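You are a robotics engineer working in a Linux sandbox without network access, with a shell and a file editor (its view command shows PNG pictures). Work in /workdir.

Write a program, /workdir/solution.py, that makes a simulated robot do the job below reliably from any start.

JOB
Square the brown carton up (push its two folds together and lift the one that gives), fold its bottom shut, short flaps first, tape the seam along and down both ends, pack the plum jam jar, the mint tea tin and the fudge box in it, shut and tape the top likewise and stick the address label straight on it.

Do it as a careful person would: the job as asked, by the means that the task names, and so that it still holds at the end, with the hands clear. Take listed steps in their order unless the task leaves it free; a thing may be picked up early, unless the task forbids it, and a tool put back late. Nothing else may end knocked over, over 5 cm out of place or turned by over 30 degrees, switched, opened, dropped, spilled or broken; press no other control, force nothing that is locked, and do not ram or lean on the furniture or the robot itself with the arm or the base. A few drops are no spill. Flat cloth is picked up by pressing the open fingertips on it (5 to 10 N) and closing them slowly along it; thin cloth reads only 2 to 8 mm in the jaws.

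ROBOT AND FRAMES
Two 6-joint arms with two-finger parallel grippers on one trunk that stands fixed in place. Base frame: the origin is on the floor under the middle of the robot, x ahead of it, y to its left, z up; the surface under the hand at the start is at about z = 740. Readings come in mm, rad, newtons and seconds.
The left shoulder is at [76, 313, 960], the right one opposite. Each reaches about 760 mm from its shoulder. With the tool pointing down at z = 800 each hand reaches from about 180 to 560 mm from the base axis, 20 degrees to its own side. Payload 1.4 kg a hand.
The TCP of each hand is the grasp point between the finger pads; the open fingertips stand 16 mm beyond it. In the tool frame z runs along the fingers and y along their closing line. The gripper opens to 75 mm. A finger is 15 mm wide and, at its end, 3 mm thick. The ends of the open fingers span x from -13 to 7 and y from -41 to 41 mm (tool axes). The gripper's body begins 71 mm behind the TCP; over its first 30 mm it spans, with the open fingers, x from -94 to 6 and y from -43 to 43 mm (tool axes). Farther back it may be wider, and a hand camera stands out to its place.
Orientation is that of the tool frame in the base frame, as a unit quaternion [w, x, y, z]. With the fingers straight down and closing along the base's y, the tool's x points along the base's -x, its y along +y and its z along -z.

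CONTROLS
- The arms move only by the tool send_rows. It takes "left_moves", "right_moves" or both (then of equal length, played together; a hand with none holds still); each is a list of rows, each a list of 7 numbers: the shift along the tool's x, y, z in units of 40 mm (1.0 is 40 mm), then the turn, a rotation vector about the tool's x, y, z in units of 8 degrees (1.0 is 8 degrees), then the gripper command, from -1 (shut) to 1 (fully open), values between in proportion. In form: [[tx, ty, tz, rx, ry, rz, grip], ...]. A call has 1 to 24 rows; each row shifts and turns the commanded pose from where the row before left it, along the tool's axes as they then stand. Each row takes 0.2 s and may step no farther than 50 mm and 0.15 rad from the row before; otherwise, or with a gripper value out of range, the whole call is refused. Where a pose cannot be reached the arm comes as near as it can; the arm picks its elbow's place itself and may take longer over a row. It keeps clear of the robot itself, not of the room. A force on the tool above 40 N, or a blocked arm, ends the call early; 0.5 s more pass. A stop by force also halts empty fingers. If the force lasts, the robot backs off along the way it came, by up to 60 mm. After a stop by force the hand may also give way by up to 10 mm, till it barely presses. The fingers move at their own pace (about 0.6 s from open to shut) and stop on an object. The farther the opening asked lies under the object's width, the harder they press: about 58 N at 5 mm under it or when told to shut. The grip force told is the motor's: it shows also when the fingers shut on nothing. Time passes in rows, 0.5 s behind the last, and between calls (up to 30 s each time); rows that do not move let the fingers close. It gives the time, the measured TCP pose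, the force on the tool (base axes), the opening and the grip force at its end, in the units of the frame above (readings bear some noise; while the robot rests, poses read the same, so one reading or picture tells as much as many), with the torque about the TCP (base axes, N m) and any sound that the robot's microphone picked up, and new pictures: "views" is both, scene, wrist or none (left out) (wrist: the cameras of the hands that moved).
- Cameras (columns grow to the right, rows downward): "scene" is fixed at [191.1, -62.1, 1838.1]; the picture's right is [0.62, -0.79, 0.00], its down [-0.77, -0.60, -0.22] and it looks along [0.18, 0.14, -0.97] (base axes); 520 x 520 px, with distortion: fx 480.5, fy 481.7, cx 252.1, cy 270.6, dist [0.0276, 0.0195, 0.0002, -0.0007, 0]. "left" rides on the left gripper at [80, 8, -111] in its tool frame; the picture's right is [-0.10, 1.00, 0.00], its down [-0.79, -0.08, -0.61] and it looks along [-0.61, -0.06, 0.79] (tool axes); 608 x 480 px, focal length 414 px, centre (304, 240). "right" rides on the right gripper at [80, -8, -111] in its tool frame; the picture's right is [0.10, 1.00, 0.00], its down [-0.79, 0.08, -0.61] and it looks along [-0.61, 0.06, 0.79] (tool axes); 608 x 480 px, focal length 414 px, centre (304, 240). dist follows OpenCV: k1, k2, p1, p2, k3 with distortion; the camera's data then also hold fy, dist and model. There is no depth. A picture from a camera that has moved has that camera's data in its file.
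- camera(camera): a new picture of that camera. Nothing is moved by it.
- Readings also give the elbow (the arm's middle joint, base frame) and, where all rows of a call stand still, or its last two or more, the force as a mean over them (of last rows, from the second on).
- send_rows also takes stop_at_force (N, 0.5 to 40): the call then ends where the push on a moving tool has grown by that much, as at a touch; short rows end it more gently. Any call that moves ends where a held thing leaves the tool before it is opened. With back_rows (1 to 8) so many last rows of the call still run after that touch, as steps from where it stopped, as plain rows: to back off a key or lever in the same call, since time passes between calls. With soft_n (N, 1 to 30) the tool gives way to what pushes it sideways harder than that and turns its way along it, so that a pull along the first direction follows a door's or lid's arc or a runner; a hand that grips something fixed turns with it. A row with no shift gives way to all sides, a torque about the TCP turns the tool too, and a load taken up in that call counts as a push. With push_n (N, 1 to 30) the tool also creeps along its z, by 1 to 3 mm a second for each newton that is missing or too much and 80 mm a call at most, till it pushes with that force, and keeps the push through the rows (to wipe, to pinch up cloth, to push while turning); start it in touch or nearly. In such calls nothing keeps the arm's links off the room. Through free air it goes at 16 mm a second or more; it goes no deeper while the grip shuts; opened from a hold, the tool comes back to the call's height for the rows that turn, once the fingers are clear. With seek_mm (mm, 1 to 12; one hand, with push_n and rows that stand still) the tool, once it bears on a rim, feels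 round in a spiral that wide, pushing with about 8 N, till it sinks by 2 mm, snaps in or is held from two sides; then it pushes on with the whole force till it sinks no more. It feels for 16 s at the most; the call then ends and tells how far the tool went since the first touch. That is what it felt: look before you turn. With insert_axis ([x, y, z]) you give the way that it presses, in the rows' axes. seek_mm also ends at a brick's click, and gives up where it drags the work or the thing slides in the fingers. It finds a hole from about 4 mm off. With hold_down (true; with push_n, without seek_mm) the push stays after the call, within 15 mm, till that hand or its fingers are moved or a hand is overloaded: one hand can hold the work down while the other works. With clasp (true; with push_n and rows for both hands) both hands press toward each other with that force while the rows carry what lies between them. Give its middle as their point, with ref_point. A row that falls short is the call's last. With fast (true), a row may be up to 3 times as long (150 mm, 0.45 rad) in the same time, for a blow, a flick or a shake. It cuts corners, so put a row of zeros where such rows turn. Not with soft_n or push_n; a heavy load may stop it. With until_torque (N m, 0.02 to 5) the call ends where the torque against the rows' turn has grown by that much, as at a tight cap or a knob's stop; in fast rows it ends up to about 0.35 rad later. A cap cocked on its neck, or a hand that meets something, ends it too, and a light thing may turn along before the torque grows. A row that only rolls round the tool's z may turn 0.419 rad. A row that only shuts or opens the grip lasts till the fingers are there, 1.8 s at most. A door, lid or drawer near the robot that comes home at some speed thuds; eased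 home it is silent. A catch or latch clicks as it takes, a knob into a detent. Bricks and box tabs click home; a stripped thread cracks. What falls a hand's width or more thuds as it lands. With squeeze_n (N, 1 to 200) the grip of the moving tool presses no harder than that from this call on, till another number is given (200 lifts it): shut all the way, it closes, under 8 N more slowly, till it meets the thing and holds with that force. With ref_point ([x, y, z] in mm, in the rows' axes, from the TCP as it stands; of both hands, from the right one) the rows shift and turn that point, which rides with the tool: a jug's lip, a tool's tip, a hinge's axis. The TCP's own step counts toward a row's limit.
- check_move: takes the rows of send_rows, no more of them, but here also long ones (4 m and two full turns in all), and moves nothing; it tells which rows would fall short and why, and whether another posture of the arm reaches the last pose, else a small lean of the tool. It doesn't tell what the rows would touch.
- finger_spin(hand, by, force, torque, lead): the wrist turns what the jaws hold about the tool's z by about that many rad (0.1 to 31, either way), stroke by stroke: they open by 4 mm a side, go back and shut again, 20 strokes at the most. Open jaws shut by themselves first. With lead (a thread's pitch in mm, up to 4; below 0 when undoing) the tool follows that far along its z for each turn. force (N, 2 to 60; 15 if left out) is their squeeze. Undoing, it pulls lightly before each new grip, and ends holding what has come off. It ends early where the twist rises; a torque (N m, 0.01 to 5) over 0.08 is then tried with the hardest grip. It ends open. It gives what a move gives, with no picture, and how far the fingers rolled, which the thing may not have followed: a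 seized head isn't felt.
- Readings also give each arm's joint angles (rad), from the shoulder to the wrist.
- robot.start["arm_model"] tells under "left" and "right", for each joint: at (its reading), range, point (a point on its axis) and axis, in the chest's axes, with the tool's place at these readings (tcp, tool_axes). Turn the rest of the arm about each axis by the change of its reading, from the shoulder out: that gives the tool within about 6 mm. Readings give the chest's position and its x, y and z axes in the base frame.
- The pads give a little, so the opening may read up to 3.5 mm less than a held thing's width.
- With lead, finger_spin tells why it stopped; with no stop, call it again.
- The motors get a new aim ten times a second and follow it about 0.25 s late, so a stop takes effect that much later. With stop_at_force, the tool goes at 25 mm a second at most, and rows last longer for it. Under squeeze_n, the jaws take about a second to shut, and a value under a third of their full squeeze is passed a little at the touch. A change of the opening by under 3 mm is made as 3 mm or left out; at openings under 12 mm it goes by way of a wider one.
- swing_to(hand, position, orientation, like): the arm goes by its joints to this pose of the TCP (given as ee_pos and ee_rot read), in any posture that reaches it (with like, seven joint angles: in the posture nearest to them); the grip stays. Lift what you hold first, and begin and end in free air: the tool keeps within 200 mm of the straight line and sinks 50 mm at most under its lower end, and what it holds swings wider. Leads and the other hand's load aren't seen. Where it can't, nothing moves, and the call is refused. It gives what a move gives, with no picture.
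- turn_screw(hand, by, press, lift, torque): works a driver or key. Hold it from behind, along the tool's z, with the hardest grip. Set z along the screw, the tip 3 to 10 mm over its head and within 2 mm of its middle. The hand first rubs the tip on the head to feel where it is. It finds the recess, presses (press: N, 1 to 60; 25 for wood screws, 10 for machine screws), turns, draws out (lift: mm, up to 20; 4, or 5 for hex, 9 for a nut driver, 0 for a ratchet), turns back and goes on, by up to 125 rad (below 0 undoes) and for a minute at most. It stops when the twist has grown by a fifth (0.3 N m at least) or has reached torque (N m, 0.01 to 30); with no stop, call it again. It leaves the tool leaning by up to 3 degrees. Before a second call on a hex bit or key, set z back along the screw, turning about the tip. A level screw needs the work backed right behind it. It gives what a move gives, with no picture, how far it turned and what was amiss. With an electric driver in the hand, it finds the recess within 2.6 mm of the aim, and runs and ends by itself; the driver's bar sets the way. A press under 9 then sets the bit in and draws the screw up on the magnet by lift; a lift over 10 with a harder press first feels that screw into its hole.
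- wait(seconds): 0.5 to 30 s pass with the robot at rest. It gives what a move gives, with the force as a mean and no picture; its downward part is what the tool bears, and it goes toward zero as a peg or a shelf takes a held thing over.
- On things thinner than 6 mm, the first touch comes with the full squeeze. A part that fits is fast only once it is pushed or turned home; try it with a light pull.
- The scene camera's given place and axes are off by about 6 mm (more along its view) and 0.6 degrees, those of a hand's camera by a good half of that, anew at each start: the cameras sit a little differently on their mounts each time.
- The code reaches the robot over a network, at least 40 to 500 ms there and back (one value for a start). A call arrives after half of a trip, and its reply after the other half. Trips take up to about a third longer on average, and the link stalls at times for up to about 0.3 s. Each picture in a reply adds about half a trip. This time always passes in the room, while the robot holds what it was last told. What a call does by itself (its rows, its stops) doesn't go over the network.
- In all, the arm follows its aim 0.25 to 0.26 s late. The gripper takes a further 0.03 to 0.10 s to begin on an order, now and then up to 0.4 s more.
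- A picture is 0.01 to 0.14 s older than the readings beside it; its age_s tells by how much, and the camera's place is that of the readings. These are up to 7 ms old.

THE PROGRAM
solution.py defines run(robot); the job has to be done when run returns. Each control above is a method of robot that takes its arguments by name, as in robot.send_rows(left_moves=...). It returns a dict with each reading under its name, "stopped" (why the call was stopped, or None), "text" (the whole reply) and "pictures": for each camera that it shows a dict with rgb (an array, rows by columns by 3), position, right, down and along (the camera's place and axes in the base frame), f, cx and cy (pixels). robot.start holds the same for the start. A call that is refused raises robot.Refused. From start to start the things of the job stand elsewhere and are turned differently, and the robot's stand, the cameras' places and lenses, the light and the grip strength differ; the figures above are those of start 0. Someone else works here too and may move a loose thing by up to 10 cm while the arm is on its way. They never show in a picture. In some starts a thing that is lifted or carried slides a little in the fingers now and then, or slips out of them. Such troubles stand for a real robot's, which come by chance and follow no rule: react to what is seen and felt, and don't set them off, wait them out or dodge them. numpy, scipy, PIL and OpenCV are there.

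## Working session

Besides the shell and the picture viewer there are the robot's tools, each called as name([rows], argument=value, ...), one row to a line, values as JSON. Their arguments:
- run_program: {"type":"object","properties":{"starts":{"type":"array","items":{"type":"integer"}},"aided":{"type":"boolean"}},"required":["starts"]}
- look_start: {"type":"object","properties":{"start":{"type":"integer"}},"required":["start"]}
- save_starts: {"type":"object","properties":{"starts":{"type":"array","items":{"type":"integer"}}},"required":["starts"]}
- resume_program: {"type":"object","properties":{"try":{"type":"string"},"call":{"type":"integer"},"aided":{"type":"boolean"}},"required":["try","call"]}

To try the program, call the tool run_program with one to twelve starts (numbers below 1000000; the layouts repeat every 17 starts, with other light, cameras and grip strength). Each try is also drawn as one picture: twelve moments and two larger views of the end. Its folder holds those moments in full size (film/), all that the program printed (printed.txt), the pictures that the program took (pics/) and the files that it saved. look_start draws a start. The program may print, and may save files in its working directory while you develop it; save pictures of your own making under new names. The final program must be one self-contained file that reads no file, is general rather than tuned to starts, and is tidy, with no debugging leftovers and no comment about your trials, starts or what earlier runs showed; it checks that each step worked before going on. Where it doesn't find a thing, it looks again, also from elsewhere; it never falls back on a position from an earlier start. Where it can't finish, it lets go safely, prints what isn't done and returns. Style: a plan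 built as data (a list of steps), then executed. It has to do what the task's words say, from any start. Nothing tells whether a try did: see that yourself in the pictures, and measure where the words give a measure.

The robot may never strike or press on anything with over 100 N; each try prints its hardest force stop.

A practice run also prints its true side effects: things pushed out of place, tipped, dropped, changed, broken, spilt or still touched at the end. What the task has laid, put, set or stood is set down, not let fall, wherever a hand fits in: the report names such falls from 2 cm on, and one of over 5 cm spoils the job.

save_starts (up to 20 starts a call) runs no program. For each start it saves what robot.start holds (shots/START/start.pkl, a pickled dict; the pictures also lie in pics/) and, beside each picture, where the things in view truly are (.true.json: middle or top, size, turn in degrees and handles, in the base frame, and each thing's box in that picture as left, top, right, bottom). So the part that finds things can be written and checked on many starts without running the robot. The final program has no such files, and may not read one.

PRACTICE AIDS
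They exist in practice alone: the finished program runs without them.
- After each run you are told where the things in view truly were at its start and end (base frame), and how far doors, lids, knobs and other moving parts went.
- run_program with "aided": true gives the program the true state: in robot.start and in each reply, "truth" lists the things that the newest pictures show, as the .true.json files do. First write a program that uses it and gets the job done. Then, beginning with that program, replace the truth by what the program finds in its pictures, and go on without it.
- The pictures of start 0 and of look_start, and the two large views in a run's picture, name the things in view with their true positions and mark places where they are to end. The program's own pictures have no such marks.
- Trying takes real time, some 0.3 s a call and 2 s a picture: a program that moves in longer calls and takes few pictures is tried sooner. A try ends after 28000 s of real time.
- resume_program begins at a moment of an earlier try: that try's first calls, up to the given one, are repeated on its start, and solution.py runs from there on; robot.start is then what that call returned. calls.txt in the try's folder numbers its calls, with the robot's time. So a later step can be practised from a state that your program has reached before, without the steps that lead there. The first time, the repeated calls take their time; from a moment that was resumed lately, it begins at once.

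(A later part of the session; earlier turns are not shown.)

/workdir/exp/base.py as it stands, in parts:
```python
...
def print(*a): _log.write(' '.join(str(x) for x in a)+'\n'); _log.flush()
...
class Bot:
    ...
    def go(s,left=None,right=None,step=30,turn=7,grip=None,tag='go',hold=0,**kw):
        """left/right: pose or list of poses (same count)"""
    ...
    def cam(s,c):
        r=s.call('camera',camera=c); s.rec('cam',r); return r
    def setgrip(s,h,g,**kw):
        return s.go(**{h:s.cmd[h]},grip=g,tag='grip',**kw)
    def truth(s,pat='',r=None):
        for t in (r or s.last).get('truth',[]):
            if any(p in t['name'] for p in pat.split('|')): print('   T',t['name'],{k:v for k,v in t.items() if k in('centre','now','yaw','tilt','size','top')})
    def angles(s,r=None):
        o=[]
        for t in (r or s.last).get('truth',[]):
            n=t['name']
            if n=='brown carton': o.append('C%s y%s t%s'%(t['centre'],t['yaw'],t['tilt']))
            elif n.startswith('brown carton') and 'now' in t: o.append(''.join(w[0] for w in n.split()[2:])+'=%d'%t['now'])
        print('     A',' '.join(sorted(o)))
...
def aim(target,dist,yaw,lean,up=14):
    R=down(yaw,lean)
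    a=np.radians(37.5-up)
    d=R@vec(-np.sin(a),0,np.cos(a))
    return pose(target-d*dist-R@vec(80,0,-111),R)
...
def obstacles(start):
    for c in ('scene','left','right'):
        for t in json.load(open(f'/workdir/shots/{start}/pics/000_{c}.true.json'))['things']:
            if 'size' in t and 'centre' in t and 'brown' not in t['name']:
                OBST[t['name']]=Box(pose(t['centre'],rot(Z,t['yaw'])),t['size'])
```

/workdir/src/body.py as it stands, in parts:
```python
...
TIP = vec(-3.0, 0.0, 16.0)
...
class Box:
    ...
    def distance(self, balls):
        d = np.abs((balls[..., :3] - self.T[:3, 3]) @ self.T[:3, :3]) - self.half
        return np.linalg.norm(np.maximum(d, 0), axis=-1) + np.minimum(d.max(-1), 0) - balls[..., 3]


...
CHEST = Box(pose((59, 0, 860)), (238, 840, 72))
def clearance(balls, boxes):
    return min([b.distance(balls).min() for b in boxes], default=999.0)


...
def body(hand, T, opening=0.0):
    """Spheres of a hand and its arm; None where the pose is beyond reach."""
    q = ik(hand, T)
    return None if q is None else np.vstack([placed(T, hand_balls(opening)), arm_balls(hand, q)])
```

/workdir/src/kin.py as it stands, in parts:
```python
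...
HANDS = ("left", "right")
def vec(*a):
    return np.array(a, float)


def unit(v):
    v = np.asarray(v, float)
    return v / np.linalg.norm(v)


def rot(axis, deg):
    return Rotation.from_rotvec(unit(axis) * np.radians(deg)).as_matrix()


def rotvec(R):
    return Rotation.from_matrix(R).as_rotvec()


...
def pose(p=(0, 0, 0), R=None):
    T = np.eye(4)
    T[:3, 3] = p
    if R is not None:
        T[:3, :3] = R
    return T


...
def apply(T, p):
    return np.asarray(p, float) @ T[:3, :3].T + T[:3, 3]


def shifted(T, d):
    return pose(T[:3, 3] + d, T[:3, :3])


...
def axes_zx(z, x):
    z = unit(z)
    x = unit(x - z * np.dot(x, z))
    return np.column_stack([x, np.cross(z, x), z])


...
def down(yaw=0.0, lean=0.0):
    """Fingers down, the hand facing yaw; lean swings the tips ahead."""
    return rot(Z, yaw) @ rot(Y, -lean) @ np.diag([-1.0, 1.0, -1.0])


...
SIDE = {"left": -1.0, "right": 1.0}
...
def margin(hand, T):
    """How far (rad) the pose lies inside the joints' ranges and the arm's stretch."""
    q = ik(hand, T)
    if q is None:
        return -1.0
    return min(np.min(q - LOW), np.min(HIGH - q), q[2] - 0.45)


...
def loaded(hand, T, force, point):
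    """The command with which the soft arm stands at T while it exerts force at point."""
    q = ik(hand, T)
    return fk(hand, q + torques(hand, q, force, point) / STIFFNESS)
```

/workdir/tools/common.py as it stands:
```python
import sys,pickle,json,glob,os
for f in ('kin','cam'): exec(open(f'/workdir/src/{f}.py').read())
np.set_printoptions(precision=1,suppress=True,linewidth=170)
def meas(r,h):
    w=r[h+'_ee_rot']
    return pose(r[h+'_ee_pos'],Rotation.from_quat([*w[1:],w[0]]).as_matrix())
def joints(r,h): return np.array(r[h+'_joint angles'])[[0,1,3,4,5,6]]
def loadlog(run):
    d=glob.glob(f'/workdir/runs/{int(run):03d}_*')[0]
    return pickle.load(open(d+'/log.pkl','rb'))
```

resume_program(try="009_start10", call=16, aided=true)

```text
start 10: the program ran to its end; ended at 95 s after 20 calls; force stops 0; side effects: pk carton right is still touched; picture: runs/011_start10/film.png
truly, at the start (base frame, mm): brown carton middle [449.0, 54.0, 742.0], turned -93.0 degrees; plum jam jar middle [568.0, 406.0, 778.0], turned -66.0 degrees; brown carton inside top [404.0, 57.0, 818.0], turned -93.0 degrees; mint tea tin middle [611.0, 310.0, 779.0], turned -66.0 degrees; fudge box middle [513.0, 320.0, 764.0], turned -64.0 degrees; address label middle [485.0, -311.0, 815.0], turned -96.0 degrees; brown carton back bottom flap middle [352.0, -91.0, 751.0], turned to 0.0 degrees (shut 90.0, open 0.0); brown carton back wall middle [441.0, -95.0, 751.0], turned to 178.0 degrees (shut 90.0, open 0.0); brown carton front bottom flap middle [360.0, 59.0, 742.0], turned to 0.0 degrees (shut 90.0, open 0.0); brown carton left bottom flap middle [366.0, 94.0, 748.0], turned to 0.0 degrees (shut 90.0, open 0.0); brown carton left wall middle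 [451.0, 89.0, 748.0], turned to 2.0 degrees (shut 90.0, open 0.0); brown carton back top flap middle [530.0, -100.0, 751.0], turned to 0.0 degrees (shut 90.0, open 0.0); brown carton front top flap middle [538.0, 50.0, 742.0], turned to 0.0 degrees (shut 90.0, open 0.0); brown carton left top flap middle [536.0, 85.0, 748.0], turned to 0.0 degrees (shut 90.0, open 0.0); label feeder middle [511.0, -314.0, 777.0], turned -96.0 degrees
truly, at the end (base frame, mm): brown carton middle [459.0, 28.0, 742.0], turned -90.0 degrees; plum jam jar middle [568.0, 406.0, 778.0], turned -66.0 degrees; mint tea tin middle [611.0, 310.0, 779.0], turned -66.0 degrees; fudge box middle [513.0, 320.0, 764.0], turned -64.0 degrees; address label middle [485.0, -311.0, 815.0], turned -96.0 degrees; brown carton left wall middle [460.0, 138.0, 819.0], turned to 89.1 degrees (shut 90.0, open 0.0); brown carton right wall middle [458.0, -85.0, 819.0], turned to 89.1 degrees (shut 90.0, open 0.0); brown carton left bottom flap middle [375.0, 139.0, 819.0], turned to 0.0 degrees (shut 90.0, open 0.0); brown carton right bottom flap middle [373.0, -85.0, 818.0], turned to -0.0 degrees (shut 90.0, open 0.0); brown carton back wall middle [459.0, 26.0, 895.0], turned to 90.9 degrees (shut 90.0, open 0.0); brown carton left top flap middle [545.0, 138.0, 819.0], turned to 0.0 degrees (shut 90.0, open 0.0); brown carton right top flap middle [543.0, -86.0, 818.0], turned to -0.0 degrees (shut 90.0, open 0.0); brown carton back bottom flap middle [370.0, 26.0, 895.0], turned to 0.0 degrees (shut 90.0, open 0.0); brown carton front bottom flap middle [370.0, 28.0, 743.0], turned to 1.1 degrees (shut 90.0, open 0.0); brown carton back top flap middle [548.0, 25.0, 895.0], turned to 0.0 degrees (shut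 90.0, open 0.0); brown carton front top flap middle [548.0, 27.0, 743.0], turned to 1.2 degrees (shut 90.0, open 0.0)
truly, parts that move: brown carton back bottom flap turns from 90 (shut) to 0 (open) degrees: 0 at the start, 0 to 0 on the way, 0 at the end; brown carton back wall turns from 90 (shut) to 0 (open) degrees: 178 at the start, 45 to 178 on the way, 90.9 at the end; brown carton front bottom flap turns from 90 (shut) to 0 (open) degrees: 0 at the start, 0 to 1.2 on the way, 1.1 at the end; brown carton left bottom flap turns from 90 (shut) to 0 (open) degrees: 0 at the start, 0 to 0 on the way, 0 at the end; brown carton left wall turns from 90 (shut) to 0 (open) degrees: 2 at the start, 2 to 135 on the way, 89.1 at the end; brown carton back top flap turns from 90 (shut) to 0 (open) degrees: 0 at the start, 0 to 0 on the way, 0 at the end; brown carton front top flap turns from 90 (shut) to 0 (open) degrees: 0 at the start, 0 to 1.3 on the way, 1.2 at the end; brown carton left top flap turns from 90 (shut) to 0 (open) degrees: 0 at the start, 0 to 0 on the way, 0 at the end
```

```bash
cd /workdir; grep " A " $(tools/last)/out.txt
```

```text
     A C[455.0, 36.0, 742.0] y-87.0 t0 bbf=0 btf=0 bw=79 fbf=1 lbf=0 ltf=0 lw=100 rbf=0 rtf=0 rw=100
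     A C[451.0, 35.0, 742.0] y-89.0 t0 bbf=0 btf=0 bw=123 fbf=1 ftf=0 lbf=0 ltf=0 lw=56 rbf=0 rtf=0 rw=56
     A C[452.0, 35.0, 742.0] y-89.0 t0 bbf=0 btf=0 bw=123 fbf=1 ftf=0 lbf=0 ltf=0 lw=56 rbf=0 rtf=0 rw=56
     A C[463.0, 23.0, 747.0] y-87.0 t3 bbf=0 btf=0 bw=62 fbf=1 ftf=0 lbf=0 ltf=0 lw=117 rbf=0 rtf=0 rw=117
     A C[454.0, 34.0, 742.0] y-89.0 t0 bbf=0 btf=0 bw=121 fbf=1 ftf=0 lbf=0 ltf=0 lw=58 rbf=0 rtf=0 rw=58
     A C[454.0, 34.0, 742.0] y-90.0 t0 bbf=0 btf=0 bw=121 fbf=1 ftf=0 lbf=0 ltf=0 lw=58 rbf=0 rtf=0 rw=58
     A C[470.0, 9.0, 755.0] y-87.0 t7 bbf=0 bw=45 fbf=1 ftf=1 lbf=0 ltf=0 lw=135 rbf=0 rtf=0 rw=135
     A C[458.0, 30.0, 742.0] y-90.0 t0 bbf=0 bw=99 fbf=1 ftf=1 lbf=0 ltf=0 lw=80 rbf=0 rtf=0 rw=80
     A C[458.0, 30.0, 742.0] y-90.0 t0 bbf=0 bw=99 fbf=1 ftf=1 lbf=0 ltf=0 lw=80 rbf=0 rtf=0 rw=80
     A C[488.0, 12.0, 754.0] y-84.0 t6 bbf=0 btf=0 bw=45 fbf=1 ftf=1 lbf=0 ltf=0 lw=135 rbf=0 rtf=0 rw=135
     A C[459.0, 26.0, 742.0] y-90.0 t0 bbf=0 bw=91 fbf=1 lbf=0 ltf=0 lw=88 rbf=0 rtf=0 rw=88
     A C[459.0, 26.0, 742.0] y-90.0 t0 bbf=0 bw=91 fbf=1 lbf=0 ltf=0 lw=88 rbf=0 rtf=0 rw=88
```

```bash
cd /workdir; echo "exec(open('/workdir/src/body.py').read())" >> tools/common.py; cat > /tmp/a.py <<'E'
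exec(open('tools/common.py').read())
import itertools
D=np.diag([-1.,1,-1])
TAB=Box(pose((500,0,700)),(2000,2000,80))
res=[]
for cx in (380,430):
  for g,l0,roll in itertools.product((35,45,55,65,75),range(0,181,15),(-90,90)):
    m=9;c=99;c2=99
    for a in np.linspace(0,90,7):
        zc=740+78*np.cos(np.radians(a))+127*np.sin(np.radians(a))
        Bx=pose((cx,0,zc),rot(Y,a))
        R=rot(Y,-l0)@rot(X,g)@rot(Z,roll)@D
        T=Bx@pose(vec(0,-114,0)-R@TIP,R)
        m=min(m,margin('right',T))
        if m<0: break
        b=body('right',T,50)
        c=min(c,clearance(b,[TAB,CHEST]))
        c2=min(c2,Box(Bx,(253,227,157)).distance(b[np.r_[8:18,26:len(b)]]).min())
    if m>0.05 and c>0 and c2>0: res.append((round(m,2),cx,g,l0,roll,round(c),round(c2)))
for r in sorted(res)[::-1][:15]: print(r)
print('pinch')
res=[]
for cx in (380,430,480):
  for l0 in range(40,111,10):
    m=9;c=99
    for a in np.linspace(0,90,7):
        zc=740+78*np.cos(np.radians(a))+127*np.sin(np.radians(a))
        Bx=pose((cx,0,zc),rot(Y,a))
        R=down(0,l0)
        T=Bx@pose(vec(-90,-112,20),R)
        m=min(m,margin('right',T))
        if m<0: break
        b=body('right',T,50)
        c=min(c,clearance(b,[TAB,CHEST]))
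    if m>0.0: print((round(m,2),cx,l0,round(c)))
E
python3 /tmp/a.py | sed 's/np.float64//g'
```

```text
((0.37), 430, 65, 60, -90, 10, 26)
((0.27), 430, 55, 60, -90, 19, 23)
((0.23), 430, 75, 60, -90, 2, 28)
((0.23), 380, 65, 45, -90, 7, 26)
((0.22), 380, 75, 60, -90, 2, 28)
((0.22), 380, 65, 60, -90, 10, 26)
((0.21), 430, 75, 60, 90, 30, 20)
((0.19), 380, 75, 45, 90, 19, 20)
((0.18), 430, 45, 60, -90, 28, 9)
((0.17), 430, 65, 60, 90, 43, 13)
((0.15), 430, 75, 75, -90, 13, 28)
((0.14), 380, 55, 60, -90, 19, 23)
((0.13), 380, 55, 45, -90, 19, 23)
((0.09), 380, 65, 45, 90, 38, 13)
((0.07), 380, 45, 60, -90, 13, 9)
pinch
```

```bash
cd /workdir; cat > /tmp/a.py <<'E'
exec(open('tools/common.py').read())
print('z\\r  '+''.join('%10d'%r for r in range(200,751,50)))
for z in range(1150,730,-50):
    s='%5d'%z
    for r in range(200,751,50):
        ok=[l for l in range(-60,181,3) if margin('right',pose((60+r,-300,z),down(0,l)))>0.08]
        s+='%10s'%('%d..%d'%(ok[0],ok[-1]) if ok else '-')
    print(s)
E
python3 /tmp/a.py
```

```text
z\r         200       250       300       350       400       450       500       550       600       650       700       750
 1150    36..99   33..120   33..123   33..123   36..120   42..120   48..120   57..123   66..126   75..132   87..144  114..117
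 1100    24..90   21..108   21..108   24..114   27..114   30..111   39..114   48..117   57..120   66..126   78..138   99..123
 1050    12..81     9..96    12..96   15..105   18..105   24..105   30..108   42..111   51..114   60..120   72..129   90..126
 1000    -3..72    -3..84     0..87     3..93     9..99    15..99   24..102   33..105   45..108   54..114   66..123   84..123
  950   -18..66   -15..72    -9..75    -6..84     0..90     9..93    18..96    30..99   39..102   51..108   63..120   81..120
  900   -33..57   -27..60   -18..66   -12..78    -6..84     3..87    12..90    24..93    36..99   48..105   60..114   78..114
  850   -45..42   -36..48   -27..60   -18..72   -12..75    -3..81     9..84    21..90    33..93   45..102   57..114   75..108
  800   -54..33   -42..42   -33..54   -24..66   -15..69    -6..75     6..78    18..84    30..90    42..99   57..117    78..99
  750   -57..27   -48..39   -36..54   -27..60   -18..66    -6..69     6..75    18..81    27..87    42..96   57..111         -
```

```bash
cd /workdir; cat > /tmp/a.py <<'E'
exec(open('tools/common.py').read())
import itertools
TH={}
for s in range(17):
    d={}
    for f in glob.glob(f'shots/{s}/pics/*.true.json'):
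        for t in json.load(open(f))['things']: d[t['name']]=t
    TH[s]=d
    print(s,*['%s %d,%d,%d'%(k[-4:],*d[k]['centre'][:2],d[k]['yaw']) if k in d else k[-4:]+' -' for k in ('brown carton','gift tray','label feeder','blue tape gun')],[ (k[:8],*d[k]['centre'][:2],d[k]['yaw']) for k in d if not any(w in k for w in('brown carton ','gift','label','gun','jar','tin','fudge')) and k!='brown carton' and 'centre' in d[k]],sep=' | ')
pickle.dump(TH,open('tools/truth.pkl','wb'))
E
python3 /tmp/a.py
```

```text
0 | rton - | tray 509,253,177 | eder 541,-350,-106 |  gun 422,-552,-15 | []
1 | rton 375,33,-79 | tray 562,368,-176 | eder 495,-303,-81 |  gun - | []
2 | rton 463,69,-70 | tray - | eder - |  gun - | []
3 | rton 466,23,-114 | tray 536,300,178 | eder 560,-310,-95 |  gun - | []
4 | rton 400,92,-92 | tray 450,400,-49 | eder 490,-251,-78 |  gun 351,-447,-2 | []
5 | rton 455,100,-90 | tray 643,403,-42 | eder 550,-255,-90 |  gun - | []
6 | rton 437,173,-96 | tray 543,463,101 | eder 561,-201,-97 |  gun - | []
7 | rton 521,78,-70 | tray 506,348,57 | eder 585,-260,-98 |  gun - | []
8 | rton 382,91,-75 | tray - | eder 563,-266,-85 |  gun - | []
9 | rton 355,100,-90 | tray 499,426,102 | eder 450,-255,-90 |  gun - | []
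10 | rton 449,54,-93 | tray - | eder 511,-314,-96 |  gun - | []
11 | rton 261,-185,-111 | tray - | eder 103,-549,-142 |  gun - | [('carton l', 398.0, -612.0, -143.0)]
12 | rton 477,86,-82 | tray - | eder - |  gun - | []
13 | rton - | tray 539,-120,-49 | eder 77,-579,-135 |  gun - | [('carton l', 424.0, -622.0, -130.0)]
14 | rton 319,164,-99 | tray 486,418,87 | eder 486,-255,-76 |  gun - | []
15 | rton 354,110,-110 | tray 377,381,-59 | eder 431,-265,-97 |  gun - | []
16 | rton - | tray 556,326,-118 | eder 486,-366,-88 |  gun 449,-531,4 | []
```

```bash
cd /workdir; cat > /tmp/a.py <<'E'
exec(open('tools/common.py').read())
import itertools
D=np.diag([-1.,1,-1])
TAB=Box(pose((500,0,700)),(2000,2000,80))
ROL=vec(229,-41.5,0)
def grasp(beta,flip,gx): return pose((gx,0,0),rot(Y,-beta)@D@rot(Z,180*flip))
print('pick-up margins')
guns=[(257,-461,-2),(355,-545,4),(328,-545,-15),(396,-425,-5),(240,-480,-15),(400,-480,10)]
for flip in (0,1):
    for beta in (-45,-30,-15,0,15,30,45,60):
        print(flip,beta,['%.2f'%margin('right',pose((x,y,769),rot(Z,a))@grasp(beta,flip,20)) for x,y,a in guns])
def gun(cx,cy,psi,top,s,h,al):
    F=pose((cx,cy,top),rot(Z,psi))
    R=np.column_stack([-X,Z,Y])@rot(Z,-al)
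    return F@pose(vec(s,0,h)-R@ROL,R)
K=[(-126,-45,80),(-126,0,80),(-113,12.5,70),(0,12.5,45),(113,12.5,30),(126,-45,30),(130,-50,70)]
res=[]
for flip,beta in itertools.product((0,1),(-30,-15,0,15,30,45,60)):
    G=grasp(beta,flip,20); best=[]
    for (cx,cy),psi in itertools.product(((400,0),(400,-80),(460,-40),(340,-40)),range(0,360,15)):
        m=min(margin('right',gun(cx,cy,psi,top,*k)@G) for top in (917,845) for k in K)
        if m>0.05: best.append((round(float(m),2),cx,cy,psi))
    print(flip,beta,sorted(best)[::-1][:7])
E
python3 /tmp/a.py
```

```text
pick-up margins
0 -45 ['0.16', '-1.00', '-1.00', '-1.00', '0.11', '-1.00']
0 -30 ['0.46', '-0.06', '-0.10', '-0.18', '0.42', '-1.00']
0 -15 ['0.75', '0.39', '0.39', '0.36', '0.73', '0.35']
0 0 ['0.87', '0.74', '0.77', '0.77', '0.89', '0.73']
0 15 ['0.64', '1.06', '1.15', '1.12', '0.64', '1.07']
0 30 ['0.43', '1.02', '0.87', '0.82', '0.41', '1.00']
0 45 ['0.24', '0.82', '0.63', '0.57', '0.20', '0.78']
0 60 ['0.12', '0.67', '0.46', '0.39', '0.06', '0.62']
1 -45 ['-0.74', '-0.63', '-0.81', '-0.93', '-0.81', '-0.70']
1 -30 ['-0.62', '-0.49', '-0.72', '-0.88', '-0.71', '-0.58']
1 -15 ['-0.49', '-0.37', '-0.64', '-0.84', '-0.61', '-0.47']
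1 0 ['-0.37', '-0.27', '-0.57', '-0.79', '-0.51', '-0.38']
1 15 ['-0.26', '-0.20', '-0.52', '-0.77', '-0.41', '-0.32']
1 30 ['-0.16', '-0.17', '-0.50', '-0.76', '-0.34', '-0.29']
1 45 ['-0.11', '-0.18', '-0.53', '-0.78', '-0.31', '-0.32']
1 60 ['-0.14', '-0.29', '-0.64', '-0.85', '-0.38', '-0.44']
0 -30 []
0 -15 []
0 0 []
0 15 []
0 30 []
0 45 []
0 60 []
1 -30 []
1 -15 []
1 0 [(0.52, 460, -40, 120), (0.51, 460, -40, 105), (0.51, 400, 0, 120), (0.39, 400, 0, 105), (0.39, 400, -80, 120), (0.37, 400, 0, 135), (0.29, 400, -80, 105)]
1 15 [(0.63, 460, -40, 135), (0.57, 400, 0, 150), (0.49, 400, 0, 135), (0.48, 400, -80, 135), (0.47, 340, -40, 150), (0.46, 460, -40, 120), (0.45, 460, -40, 150)]
1 30 [(0.46, 400, 0, 150), (0.44, 460, -40, 135), (0.43, 400, -80, 150), (0.4, 340, -40, 165), (0.36, 460, -40, 150), (0.34, 400, 0, 135), (0.33, 400, 0, 165)]
1 45 [(0.3, 400, -80, 150), (0.28, 340, -40, 165), (0.25, 340, -40, 150), (0.16, 400, -80, 135)]
1 60 []
```

```bash
cd /workdir; cat >> exp/base.py <<'E'
D0=np.diag([-1.,1,-1])
def boxpose(B):
    """true frame of the squared carton: x towards the top flaps, y towards the left wall"""
    t={e['name'][13:]:e for e in B.last['truth'] if e['name'].startswith('brown carton')}
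    c=lambda n:np.array(t[n]['centre'])
    wl=[n for n in ('left wall','right wall','back wall') if n in t]
    w=-unit(t[wl[0]]['axis'])
    if 'left wall' in t and 'right wall' in t:
        u=c('left wall')-c('right wall'); o=(c('left wall')+c('right wall'))/2
        R=axes_zx(np.cross(w,u),w)
    else:
        v=c('back wall')-c(''); o=(c('back wall')+c(''))/2; R=axes_zx(v-w*(v@w),w)
    return pose(o,R)
E
cat > exp/e7.py <<'E'
RESUME=('011_start10',20)
def clampT(h,Bx,off=0,f=0,g=55,l0=60):
    s=SIDE[h]
    R=rot(Y,-l0)@rot(X,s*g)@rot(Z,-90*s)@D0
    T=Bx@pose(vec(0,-s*(113.5+off),0)-R@TIP,R)
    return loaded(h,T,Bx[:3,1]*s*f,apply(T,TIP)) if f else T
def both(B,boxes,**kw):
    k={a:kw.pop(a) for a in ('off','f') if a in kw}
    return B.go(left=[clampT('left',b,**k) for b in boxes],right=[clampT('right',b,**k) for b in boxes],**kw)
def main(B):
    obstacles(10)
    B.cam('scene'); Bx=boxpose(B); print(Bx)
    Bx=pose((459,27,818.5))
    B.go(left=shifted(B.cmd['left'],vec(0,25,10)),right=shifted(B.cmd['right'],vec(0,-25,30)))
    B.go(left=shifted(B.cmd['left'],vec(0,10,120)))
    both(B,[shifted(Bx,vec(0,0,110))],off=35,grip=0.3)
    both(B,[shifted(Bx,vec(0,0,10))],off=20,views='both');B.angles()
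    both(B,[shifted(Bx,vec(0,0,10))],f=9,step=8,hold=2,views='scene');B.angles()
    def at(a,lift):
        zc=740+78*np.cos(np.radians(a))+127*np.sin(np.radians(a))
        return pose((459-39*a/90,27,zc+lift),rot(Y,a))
    both(B,[at(0,25),at(15,25),at(30,25),at(45,25)],f=9,step=15,turn=5,views='scene');B.angles()
    both(B,[at(60,25),at(75,25),at(90,25)],f=9,step=15,turn=5,hold=2,views='both');B.angles();print(boxpose(B))
    both(B,[at(90,-8)],f=9,step=8,hold=2,views='scene');B.angles();print(boxpose(B))
    both(B,[at(90,-4)],off=25,step=10,hold=2,views='scene');B.angles();print(boxpose(B))
E
tools/b exp/e7.py
```

```text
built
```

resume_program(try="011_start10", call=20, aided=true)

```text
start 10: the program ran to its end; ended at 66 s after 10 calls; force stops 0; side effects: none; picture: runs/012_start10/film.png
truly, at the start (base frame, mm): brown carton middle [449.0, 54.0, 742.0], turned -93.0 degrees; plum jam jar middle [568.0, 406.0, 778.0], turned -66.0 degrees; brown carton inside top [404.0, 57.0, 818.0], turned -93.0 degrees; mint tea tin middle [611.0, 310.0, 779.0], turned -66.0 degrees; fudge box middle [513.0, 320.0, 764.0], turned -64.0 degrees; address label middle [485.0, -311.0, 815.0], turned -96.0 degrees; brown carton back bottom flap middle [352.0, -91.0, 751.0], turned to 0.0 degrees (shut 90.0, open 0.0); brown carton back wall middle [441.0, -95.0, 751.0], turned to 178.0 degrees (shut 90.0, open 0.0); brown carton front bottom flap middle [360.0, 59.0, 742.0], turned to 0.0 degrees (shut 90.0, open 0.0); brown carton left bottom flap middle [366.0, 94.0, 748.0], turned to 0.0 degrees (shut 90.0, open 0.0); brown carton left wall middle [451.0, 89.0, 748.0], turned to 2.0 degrees (shut 90.0, open 0.0); brown carton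 back top flap middle [530.0, -100.0, 751.0], turned to 0.0 degrees (shut 90.0, open 0.0); brown carton front top flap middle [538.0, 50.0, 742.0], turned to 0.0 degrees (shut 90.0, open 0.0); brown carton left top flap middle [536.0, 85.0, 748.0], turned to 0.0 degrees (shut 90.0, open 0.0); label feeder middle [511.0, -314.0, 777.0], turned -96.0 degrees
truly, at the end (base frame, mm): plum jam jar middle [568.0, 406.0, 778.0], turned -66.0 degrees; brown carton inside top [413.0, 122.0, 825.0], turned -94.0 degrees; mint tea tin middle [611.0, 310.0, 779.0], turned -66.0 degrees; fudge box middle [513.0, 320.0, 764.0], turned -64.0 degrees; address label middle [485.0, -311.0, 815.0], turned -96.0 degrees; brown carton left wall middle [461.0, 166.0, 789.0], turned to 27.5 degrees (shut 90.0, open 0.0); brown carton left bottom flap middle [376.0, 172.0, 789.0], turned to 0.0 degrees (shut 90.0, open 0.0); brown carton right wall middle [446.0, -55.0, 773.0], turned to 27.5 degrees (shut 90.0, open 0.0); brown carton back wall middle [449.0, -13.0, 813.0], turned to 152.5 degrees (shut 90.0, open 0.0); brown carton front bottom flap middle [369.0, 130.0, 749.0], turned to 1.2 degrees (shut 90.0, open 0.0); brown carton right bottom flap middle [361.0, -49.0, 773.0], turned to -0.0 degrees (shut 90.0, open 0.0); brown carton back bottom flap middle [360.0, -7.0, 813.0], turned to 0.0 degrees (shut 90.0, open 0.0); brown carton left top flap middle [546.0, 160.0, 789.0], turned to 0.0 degrees (shut 90.0, open 0.0); brown carton right top flap middle [530.0, -61.0, 773.0], turned to -0.0 degrees (shut 90.0, open 0.0); brown carton back top flap middle [537.0, -19.0, 813.0], turned to 0.0 degrees (shut 90.0, open 0.0); brown carton front top flap middle [547.0, 117.0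, 748.0], turned to 0.3 degrees (shut 90.0, open 0.0)
truly, parts that move: brown carton back bottom flap turns from 90 (shut) to 0 (open) degrees: 0 at the start, 0 to 0 on the way, 0 at the end; brown carton back wall turns from 90 (shut) to 0 (open) degrees: 178 at the start, 72.1 to 178 on the way, 152.5 at the end; brown carton front bottom flap turns from 90 (shut) to 0 (open) degrees: 0 at the start, 0 to 1.2 on the way, 1.2 at the end; brown carton left bottom flap turns from 90 (shut) to 0 (open) degrees: 0 at the start, 0 to 0 on the way, 0 at the end; brown carton left wall turns from 90 (shut) to 0 (open) degrees: 2 at the start, 2 to 107.9 on the way, 27.5 at the end; brown carton back top flap turns from 90 (shut) to 0 (open) degrees: 0 at the start, 0 to 0 on the way, 0 at the end; brown carton front top flap turns from 90 (shut) to 0 (open) degrees: 0 at the start, 0 to 0.3 on the way, 0.3 at the end; brown carton left top flap turns from 90 (shut) to 0 (open) degrees: 0 at the start, 0 to 0 on the way, 0 at the end
```

```bash
cd /workdir; cat $(tools/last)/out.txt | grep -v "^ \[0. 0. 0. 1" | tail -52; ls $(tools/last)/pics | grep png | tr '\n' ' '
```

```text
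[[  1.   -0.    0.  452. ]
 [  0.    1.   -0.   -6.5]
 [ -0.    0.    1.  806. ]
 [  0.    0.    0.    1. ]]
22 go l t46 p [441.4 173.7 745.3] e [-2.8 -0.1 -6.2] [0.4 0.7 0.3] F [ 0.7 -1.9 -3.9] w 0.0  
22 go r t46 p [ 434.8 -186.4  892.9] e [-3.9 -0.6 -6.8] [-0.2  0.6 -0.1] F [-0.3 -1.1 -2.3] w 0.0  
23 go l t48 p [440.5 182.4 863.3] e [-3.7 -1.4 -8.2] [0.3 0.6 0.3] F [-0.1 -0.6 -3. ] w 0.0  
24 go l t51 p [450.4 185.5 936.5] e [ 1.5 -1.4  2.2] [ 0.5 -0.5  0. ] F [0.8 0.5 1.4] w 48.9  
24 go r t51 p [ 450.6 -134.6  939.1] e [ 1.7 -1.7  4.8] [-0.5 -0.9 -0.3] F [0.3 0.4 2.5] w 48.7  
  !! hits right label feeder -2
25 go l t52 p [446.9 173.4 835.9] e [-2.   1.5  1.6] [-0.2  0.1 -0.3] F [-2.2  0.8  2.5] w 48.9  
25 go r t52 p [ 448.  -119.4  845.9] e [-0.9 -1.5 11.6] [ 0.2 -2.2  0.4] F [-4.2 -1.1  6.8] w 48.7  
     A C[449.0, 85.0, 757.0] y-89.0 t8 bbf=0 btf=0 bw=152 fbf=1 lbf=0 ltf=0 lw=27 rbf=0 rtf=0 rw=27
  !! hits right label feeder 2
26 go l t55 p [434.1 133.2 841.5] e [1.9 1.7 2.3] [ 0.2 -0.7  0.3] F [ 1.1  1.1 -0.2] w 48.9  
26 go r t55 p [432.2 -80.8 842.8] e [ 0.4 -3.5  1.7] [-0.1 -0.3 -0.6] F [-1.1 -1.2  2.4] w 48.7  
     A C[458.0, 122.0, 760.0] y-94.0 t10 bbf=0 btf=0 bw=152 fbf=1 lbf=0 ltf=0 lw=27 rbf=0 rtf=0 rw=27
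27 go l t58 p [423.9 134.1 931.5] e [-2.8  1.5  0.5] [-0.4 -0.2  0.2] F [-2.2  0.4 -0.7] w 48.9  
27 go r t58 p [422.2 -80.4 926.7] e [-3.3 -2.  -5.8] [-0.7  0.2 -0.3] F [-1.6  0.3 -1.2] w 48.7  
     A C[458.0, 124.0, 748.0] y-94.0 t3 bbf=0 btf=0 bw=152 fbf=1 lbf=0 ltf=0 lw=27 rbf=0 rtf=0 rw=27
28 go l t62 p [424.1 135.2 914.6] e [-0.3  1.7  3.7] [-0.5 -1.1  0.2] F [-3.4 -1.1  0.6] w 48.9  
28 go r t62 p [419.8 -80.3 913.4] e [-3.  -0.9  1.3] [-0.5 -0.3  0.2] F [-4.3  0.1  0.6] w 48.7  
     A bbf=0 btf=0 bw=152 fbf=1 ftf=0 lbf=0 ltf=0 lw=27 rbf=0 rtf=0 rw=27
[[  1.    0.1  -0.  453.5]
 [ -0.1   1.   -0.1  55.5]
 [  0.    0.1   1.  781. ]
 [  0.    0.    0.    1. ]]
29 go l t64 p [425.9 134.5 883.4] e [1.5 1.  5.6] [-0.5 -1.1  0.4] F [0.9 1.  1.8] w 48.9  
29 go r t64 p [423.2 -80.5 885.6] e [ 0.2 -1.1  6.3] [-0.5 -0.5  0.1] F [ 0.  -0.3  1.4] w 48.7  
     A bbf=0 btf=0 bw=152 fbf=1 ftf=0 lbf=0 ltf=0 lw=27 rbf=0 rtf=0 rw=27
[[  1.    0.1  -0.  453.5]
 [ -0.1   1.   -0.1  55.5]
 [  0.    0.1   1.  781. ]
 [  0.    0.    0.    1. ]]
30 go l t66 p [425.6 176.3 875.2] e [-0.2 -0.6  2.1] [-0.4 -0.4  0.2] F [-4.8 -1.5  1.1] w 48.9  
30 go r t66 p [ 424.4 -121.8  878.2] e [-1.4  1.1  5.1] [ 0.7 -0.2  0.1] F [-2.9  1.9  0.7] w 48.7  
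     A bbf=0 btf=0 bw=152 fbf=1 ftf=0 lbf=0 ltf=0 lw=27 rbf=0 rtf=0 rw=27
[[  1.    0.1  -0.  453.5]
 [ -0.1   1.   -0.1  55.5]
 [  0.    0.1   1.  781. ]
 [  0.    0.    0.    1. ]]
030_scene.png 031_scene.png 036_left.png 036_right.png 036_scene.png 037_scene.png 038_scene.png 039_left.png 039_right.png 039_scene.png 040_scene.png 041_scene.png 
```

```bash
cd /workdir; tail -22 runs/011_start10/calls.txt | tr '\n' ';'; sed -i "s/RESUME=('011_start10',20)/RESUME=('011_start10',36)/; s/print(boxpose(B))/pb(B)/g; s/; Bx=boxpose(B); print(Bx)/; pb(B)/" exp/e7.py; cat >> exp/base.py <<'E'
def pb(B):
    try: T=boxpose(B); print('     box',T[:3,3],np.degrees(rotvec(T[:3,:3])))
    except Exception as e: print('     box ?')
E
tools/b exp/e7.py
```

```text
15 31.1 s send_rows;16 33.1 s send_rows;17 36.0 s send_rows;18 39.4 s send_rows;19 45.0 s wait;20 45.1 s camera;21 47.2 s send_rows;22 50.6 s send_rows;23 54.0 s send_rows;24 59.7 s wait;25 59.8 s camera;26 61.8 s send_rows;27 65.8 s send_rows;28 70.3 s send_rows;29 75.9 s wait;30 76.0 s camera;31 78.0 s send_rows;32 82.6 s send_rows;33 87.1 s send_rows;34 92.7 s wait;35 92.8 s camera;36 94.8 s send_rows;built
```

resume_program(try="011_start10", call=36, aided=true)

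```text
start 10: the program ran to its end; ended at 116 s after 10 calls; force stops 0; side effects: pk carton left is still touched; picture: runs/013_start10/film.png
truly, at the start (base frame, mm): brown carton middle [449.0, 54.0, 742.0], turned -93.0 degrees; plum jam jar middle [568.0, 406.0, 778.0], turned -66.0 degrees; brown carton inside top [404.0, 57.0, 818.0], turned -93.0 degrees; mint tea tin middle [611.0, 310.0, 779.0], turned -66.0 degrees; fudge box middle [513.0, 320.0, 764.0], turned -64.0 degrees; address label middle [485.0, -311.0, 815.0], turned -96.0 degrees; brown carton back bottom flap middle [352.0, -91.0, 751.0], turned to 0.0 degrees (shut 90.0, open 0.0); brown carton back wall middle [441.0, -95.0, 751.0], turned to 178.0 degrees (shut 90.0, open 0.0); brown carton front bottom flap middle [360.0, 59.0, 742.0], turned to 0.0 degrees (shut 90.0, open 0.0); brown carton left bottom flap middle [366.0, 94.0, 748.0], turned to 0.0 degrees (shut 90.0, open 0.0); brown carton left wall middle [451.0, 89.0, 748.0], turned to 2.0 degrees (shut 90.0, open 0.0); brown carton back top flap middle [530.0, -100.0, 751.0], turned to 0.0 degrees (shut 90.0, open 0.0); brown carton front top flap middle [538.0, 50.0, 742.0], turned to 0.0 degrees (shut 90.0, open 0.0); brown carton left top flap middle [536.0, 85.0, 748.0], turned to 0.0 degrees (shut 90.0, open 0.0); label feeder middle [511.0, -314.0, 777.0], turned -96.0 degrees
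truly, at the end (base frame, mm): plum jam jar middle [568.0, 407.0, 778.0], turned -65.0 degrees; brown carton inside top [380.0, 159.0, 818.0], turned -116.0 degrees; mint tea tin middle [612.0, 311.0, 779.0], turned -66.0 degrees; fudge box middle [514.0, 321.0, 764.0], turned -63.0 degrees; address label middle [485.0, -311.0, 815.0], turned -96.0 degrees; brown carton left wall middle [449.0, 199.0, 805.0], turned to 53.0 degrees (shut 90.0, open 0.0); brown carton left bottom flap middle [373.0, 236.0, 805.0], turned to 0.0 degrees (shut 90.0, open 0.0); brown carton right top flap middle [427.0, -39.0, 802.0], turned to -0.0 degrees (shut 90.0, open 0.0); brown carton back wall middle [380.0, 58.0, 865.0], turned to 127.0 degrees (shut 90.0, open 0.0); brown carton left top flap middle [525.0, 161.0, 804.0], turned to 1.5 degrees (shut 90.0, open 0.0); brown carton back bottom flap middle [300.0, 97.0, 865.0], turned to 0.1 degrees (shut 90.0, open 0.0); brown carton back top flap middle [460.0, 19.0, 866.0], turned to -0.7 degrees (shut 90.0, open 0.0); brown carton front bottom flap middle [340.0, 178.0, 742.0], turned to 0.9 degrees (shut 90.0, open 0.0); brown carton right wall middle [351.0, -2.0, 803.0], turned to 53.0 degrees (shut 90.0, open 0.0); brown carton front top flap middle [500.0, 100.0, 742.0], turned to 0.8 degrees (shut 90.0, open 0.0); brown carton right bottom flap middle [275.0, 36.0, 803.0], turned to 1.3 degrees (shut 90.0, open 0.0)
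truly, parts that move: brown carton back bottom flap turns from 90 (shut) to 0 (open) degrees: 0 at the start, 0 to 0.1 on the way, 0.1 at the end; brown carton back wall turns from 90 (shut) to 0 (open) degrees: 178 at the start, 45 to 178 on the way, 127 at the end; brown carton front bottom flap turns from 90 (shut) to 0 (open) degrees: 0 at the start, 0 to 1.2 on the way, 0.9 at the end; brown carton left bottom flap turns from 90 (shut) to 0 (open) degrees: 0 at the start, 0 to 0 on the way, 0 at the end; brown carton left wall turns from 90 (shut) to 0 (open) degrees: 2 at the start, 2 to 135 on the way, 53 at the end; brown carton back top flap turns from 90 (shut) to 0 (open) degrees: 0 at the start, -0.7 to 0.1 on the way, -0.7 at the end; brown carton front top flap turns from 90 (shut) to 0 (open) degrees: 0 at the start, 0 to 1.3 on the way, 0.8 at the end; brown carton left top flap turns from 90 (shut) to 0 (open) degrees: 0 at the start, 0 to 3.5 on the way, 1.5 at the end
```

```bash
cd /workdir; cat $(tools/last)/out.txt | tail -32; ls $(tools/last)/pics | grep png | tr '\n' ' '
```

```text
     box [459.   26.5 819. ] [ 0.   0.  -0.6]
38 go l t96 p [444.3 174.  748.5] e [ 0.1  0.2 -3. ] [0.3 0.  0.3] F [ 0.7 -2.2 -4. ] w 0.0  
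38 go r t96 p [ 436.3 -107.6  923.4] e [-2.4 -0.3 -7.3] [-0.2  0.5 -0.1] F [-0.6 -1.4 -2.4] w 0.0  
39 go l t98 p [442.8 184.1 863.7] e [-1.4  0.3 -7.8] [0.4 0.6 0.3] F [-0.9 -0.8 -2.8] w 0.0  
40 go l t101 p [451.2 185.9 936.9] e [ 2.3 -1.   2.6] [ 0.6 -0.7 -0.2] F [ 0.  -0.1  1.9] w 48.9  
40 go r t101 p [ 449.8 -132.8  939.6] e [0.9 0.1 5.3] [-0.3 -0.9  0. ] F [ 0.9 -0.1  2.8] w 48.7  
  !! hits right label feeder -2
41 go l t102 p [448.5 173.3 837.2] e [-0.4  1.4  2.9] [-0.1 -0.4 -0.1] F [0.6 1.6 2.5] w 48.9  
41 go r t102 p [ 448.3 -119.1  846.4] e [-0.6 -1.2 12.1] [ 0.3 -2.2  0.8] F [-4.6 -1.1  6.8] w 48.7  
     A C[459.0, 28.0, 742.0] y-90.0 t0 bbf=0 btf=0 bw=91 fbf=1 lbf=0 ltf=0 lw=89 rbf=0 rtf=0 rw=89
  !! hits right label feeder 2
42 go l t105 p [435.9 137.3 839. ] e [ 3.7  5.8 -0.2] [ 0.8 -0.5  1.3] F [0.4 2.6 0.8] w 48.9  
42 go r t105 p [435.2 -83.7 842.1] e [ 3.4 -6.4  1. ] [-0.6  0.  -2.1] F [-2.3 -1.4  1.5] w 48.7  
     A C[470.0, 43.0, 785.0] y-78.0 t23 bbf=0 btf=0 bw=123 fbf=1 ftf=1 lbf=0 ltf=0 lw=56 rbf=1 rtf=0 rw=56
43 go l t108 p [424.9 134.9 931.4] e [-1.8  2.3  0.4] [-0.4  0.2  0.2] F [-1.1 -0.8 -1.4] w 48.9  
43 go r t108 p [423.8 -80.4 929.5] e [-1.7 -2.  -3. ] [-0.4  0.2 -0.1] F [ 0.6  0.2 -1.5] w 48.7  
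     A C[436.0, 86.0, 742.0] y-87.0 t0 bbf=0 btf=0 bw=105 fbf=0 ftf=1 lbf=0 ltf=0 lw=74 rbf=1 rtf=0 rw=74
44 go l t111 p [427.3 134.5 923.2] e [ 2.9  1.  12.3] [-1.2 -1.9  0.8] F [-3.7 -1.2  3.2] w 48.7  
44 go r t111 p [418.5 -80.  915.4] e [-4.3 -0.6  3.3] [-0.5 -0.3  0.2] F [-4.1  0.7 -0.2] w 48.7  
     A C[436.0, 86.0, 742.0] y-87.0 t0 bbf=0 btf=0 bw=105 fbf=0 ftf=1 lbf=0 ltf=0 lw=74 rbf=1 rtf=0 rw=74
     box [437.   66.  815.5] [0.3 0.  2.9]
45 go l t113 p [433.2 128.8 914.1] e [ 8.8 -4.7 36.3] [-5.  -2.1  2.3] F [-1.7 -1.1 10.2] w 48.3  
45 go r t113 p [423.8 -84.8 900.7] e [ 0.8 -5.4 21.4] [ 1.5  0.2 -1.1] F [-4.2 -3.8  6.2] w 48.3  
     A C[440.0, 98.0, 742.0] y-86.0 t0 bbf=0 btf=0 bw=114 fbf=0 ftf=0 lbf=0 ltf=3 lw=65 rbf=1 rtf=0 rw=65
     box [441.5  66.5 812. ] [0.5 0.  4. ]
46 go l t116 p [425.3 176.4 878. ] e [-0.5 -0.5  4.9] [-0.8 -0.3  0.4] F [-2.5 -0.4  0.9] w 48.9  
46 go r t116 p [ 424.8 -121.4  876.8] e [-1.   1.5  3.7] [ 0.5 -0.2 -0.1] F [-3.   1.   0.6] w 48.7  
     A C[420.0, 139.0, 742.0] y-116.0 t0 bbf=0 btf=0 bw=127 fbf=0 ftf=0 lbf=0 ltf=1 lw=53 rtf=0 rw=53
     box [400.   98.5 804. ] [  0.5  -0.1 -26.1]
054_scene.png 059_left.png 059_right.png 059_scene.png 060_scene.png 061_scene.png 062_left.png 062_right.png 062_scene.png 063_scene.png 064_scene.png 
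```

```bash
cd /workdir; cat > /tmp/a.py <<'E'
exec(open('tools/common.py').read())
import itertools
D=np.diag([-1.,1,-1])
TAB=Box(pose((500,0,700)),(2000,2000,80))
res=[]
for h in HANDS:
  s=SIDE[h]
  for sg,roll in itertools.product((0,15,30,45,60),(-90,90)):
    m=[];c=99
    for a,ex in ((0,586),(20,520),(40,440),(60,360),(75,340),(90,340)):
        Bx=pose((ex,27,740),rot(Y,a))@pose((-127,0,78.5))
        R=rot(Y,-90)@rot(X,s*sg)@rot(Z,roll)@D
        T=Bx@pose(vec(-100,0,77),R)
        m.append(round(float(margin(h,T)),2))
        if m[-1]>-1: c=min(c,clearance(body(h,T,10),[TAB,CHEST]))
    if h=='right': print(h,sg,roll,m,round(c))
E
python3 /tmp/a.py
```

```text
right 0 -90 [-0.15, -0.1, -0.31, -0.31, -0.21, -1.0] -36
right 0 90 [0.12, 0.47, 0.77, 0.29, -1.0, -1.0] -37
right 15 -90 [-0.26, 0.12, -0.1, -0.17, -0.12, -1.0] -36
right 15 90 [-0.02, 0.71, 0.98, 0.66, 0.26, -1.0] -36
right 30 -90 [-0.31, 0.22, 0.02, -0.08, -0.07, -0.01] -37
right 30 90 [-0.15, 0.65, 1.01, 0.95, 0.62, -1.0] -36
right 45 -90 [-0.28, 0.27, 0.08, -0.05, -0.06, -0.04] -8
right 45 90 [-0.26, 0.51, 0.83, 1.16, 0.92, 0.33] -37
right 60 -90 [-0.19, 0.28, 0.08, -0.08, -0.14, -0.15] 27
right 60 90 [-0.31, 0.44, 0.7, 0.98, 0.79, 0.64] -36
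```

```bash
cd /workdir; cat > exp/e8.py <<'E'
RESUME=('011_start10',36)
def key(a,ex,b,lift=0,sg=25,yaw=0,depth=45,y=27):
    Bx=pose((ex,y,740+lift),rot(Z,yaw)@rot(Y,a))@pose((-127,0,78.5))
    H=Bx@pose((-50.5,0,77),rot(Y,b))
    return H@pose(vec(-depth,0,0),rot(Y,-90)@rot(X,sg)@rot(Z,90)@D0)
def main(B):
    obstacles(10)
    B.go(left=shifted(B.cmd['left'],vec(0,25,10)),right=shifted(B.cmd['right'],vec(0,-25,30)))
    B.go(left=shifted(B.cmd['left'],vec(0,10,150)),right=shifted(B.cmd['right'],vec(0,0,60)))
    B.go(left=aim(vec(430,20,880),380,-75,30,22))
    T=key(0,586,0)
    T=pose(T[:3,3],key(0,586,22)[:3,:3])
    B.go(right=[shifted(T@pose((0,0,-70)),vec(0,0,50)),T@pose((0,0,-60))],grip=0.6,views='both');B.angles()
    B.go(right=T,step=15,views='wrist');B.angles()
    B.setgrip('right',-1,views='scene');B.angles()
    for k in ((20,530,15,0),(40,460,5,0),(60,400,-5,0),(75,350,-10,0),(90,340,-12,0)):
        B.go(right=key(*k,sg=25+k[0]/4),step=20,turn=5,views='scene',hold=1);B.angles();pb(B)
    B.cam('left')
    B.setgrip('right',0.3,views='scene');B.angles();pb(B)
    B.go(right=B.cmd['right']@pose((0,0,-70)),views='scene');B.angles();pb(B)
E
tools/b exp/e8.py
```

```text
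built
```

resume_program(try="011_start10", call=36, aided=true)

```text
start 10: the program ran to its end; ended at 118 s after 14 calls; force stops 0; side effects: none; picture: runs/014_start10/film.png
truly, at the start (base frame, mm): brown carton middle [449.0, 54.0, 742.0], turned -93.0 degrees; plum jam jar middle [568.0, 406.0, 778.0], turned -66.0 degrees; brown carton inside top [404.0, 57.0, 818.0], turned -93.0 degrees; mint tea tin middle [611.0, 310.0, 779.0], turned -66.0 degrees; fudge box middle [513.0, 320.0, 764.0], turned -64.0 degrees; address label middle [485.0, -311.0, 815.0], turned -96.0 degrees; brown carton back bottom flap middle [352.0, -91.0, 751.0], turned to 0.0 degrees (shut 90.0, open 0.0); brown carton back wall middle [441.0, -95.0, 751.0], turned to 178.0 degrees (shut 90.0, open 0.0); brown carton front bottom flap middle [360.0, 59.0, 742.0], turned to 0.0 degrees (shut 90.0, open 0.0); brown carton left bottom flap middle [366.0, 94.0, 748.0], turned to 0.0 degrees (shut 90.0, open 0.0); brown carton left wall middle [451.0, 89.0, 748.0], turned to 2.0 degrees (shut 90.0, open 0.0); brown carton back top flap middle [530.0, -100.0, 751.0], turned to 0.0 degrees (shut 90.0, open 0.0); brown carton front top flap middle [538.0, 50.0, 742.0], turned to 0.0 degrees (shut 90.0, open 0.0); brown carton left top flap middle [536.0, 85.0, 748.0], turned to 0.0 degrees (shut 90.0, open 0.0); label feeder middle [511.0, -314.0, 777.0], turned -96.0 degrees
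truly, at the end (base frame, mm): brown carton middle [337.0, 45.0, 866.0], turned -95.0 degrees; plum jam jar middle [568.0, 406.0, 778.0], turned -66.0 degrees; brown carton inside top [414.0, 38.0, 911.0], turned -95.0 degrees; mint tea tin middle [611.0, 310.0, 779.0], turned -66.0 degrees; fudge box middle [513.0, 320.0, 764.0], turned -64.0 degrees; brown carton back bottom flap middle [492.0, 26.0, 955.0], turned to -2.3 degrees (shut 90.0, open 0.0); brown carton right bottom flap middle [404.0, -76.0, 951.0], turned to 0.0 degrees (shut 90.0, open 0.0); brown carton back wall middle [490.0, 26.0, 866.0], turned to 92.0 degrees (shut 90.0, open 0.0); brown carton left bottom flap middle [424.0, 147.0, 951.0], turned to 0.0 degrees (shut 90.0, open 0.0); brown carton right wall middle [404.0, -76.0, 866.0], turned to 88.0 degrees (shut 90.0, open 0.0); brown carton front bottom flap middle [338.0, 45.0, 955.0], turned to 1.1 degrees (shut 90.0, open 0.0); brown carton left wall middle [424.0, 147.0, 866.0], turned to 88.0 degrees (shut 90.0, open 0.0); brown carton back top flap middle [490.0, 26.0, 778.0], turned to -0.0 degrees (shut 90.0, open 0.0); brown carton right top flap middle [404.0, -76.0, 782.0], turned to -0.1 degrees (shut 90.0, open 0.0); brown carton front top flap middle [338.0, 45.0, 778.0], turned to 1.4 degrees (shut 90.0, open 0.0); brown carton left top flap middle [424.0, 147.0, 782.0], turned to 0.1 degrees (shut 90.0, open 0.0)
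truly, parts that move: brown carton back bottom flap turns from 90 (shut) to 0 (open) degrees: 0 at the start, -17 to 1.9 on the way, -2.3 at the end; brown carton back wall turns from 90 (shut) to 0 (open) degrees: 178 at the start, 80.5 to 178 on the way, 92 at the end; brown carton front bottom flap turns from 90 (shut) to 0 (open) degrees: 0 at the start, 0 to 1.1 on the way, 1.1 at the end; brown carton left bottom flap turns from 90 (shut) to 0 (open) degrees: 0 at the start, 0 to 0 on the way, 0 at the end; brown carton left wall turns from 90 (shut) to 0 (open) degrees: 2 at the start, 2 to 99.5 on the way, 88 at the end; brown carton back top flap turns from 90 (shut) to 0 (open) degrees: 0 at the start, 0 to 0 on the way, -0 at the end; brown carton front top flap turns from 90 (shut) to 0 (open) degrees: 0 at the start, 0 to 7.2 on the way, 1.4 at the end; brown carton left top flap turns from 90 (shut) to 0 (open) degrees: 0 at the start, 0 to 0.1 on the way, 0.1 at the end
```

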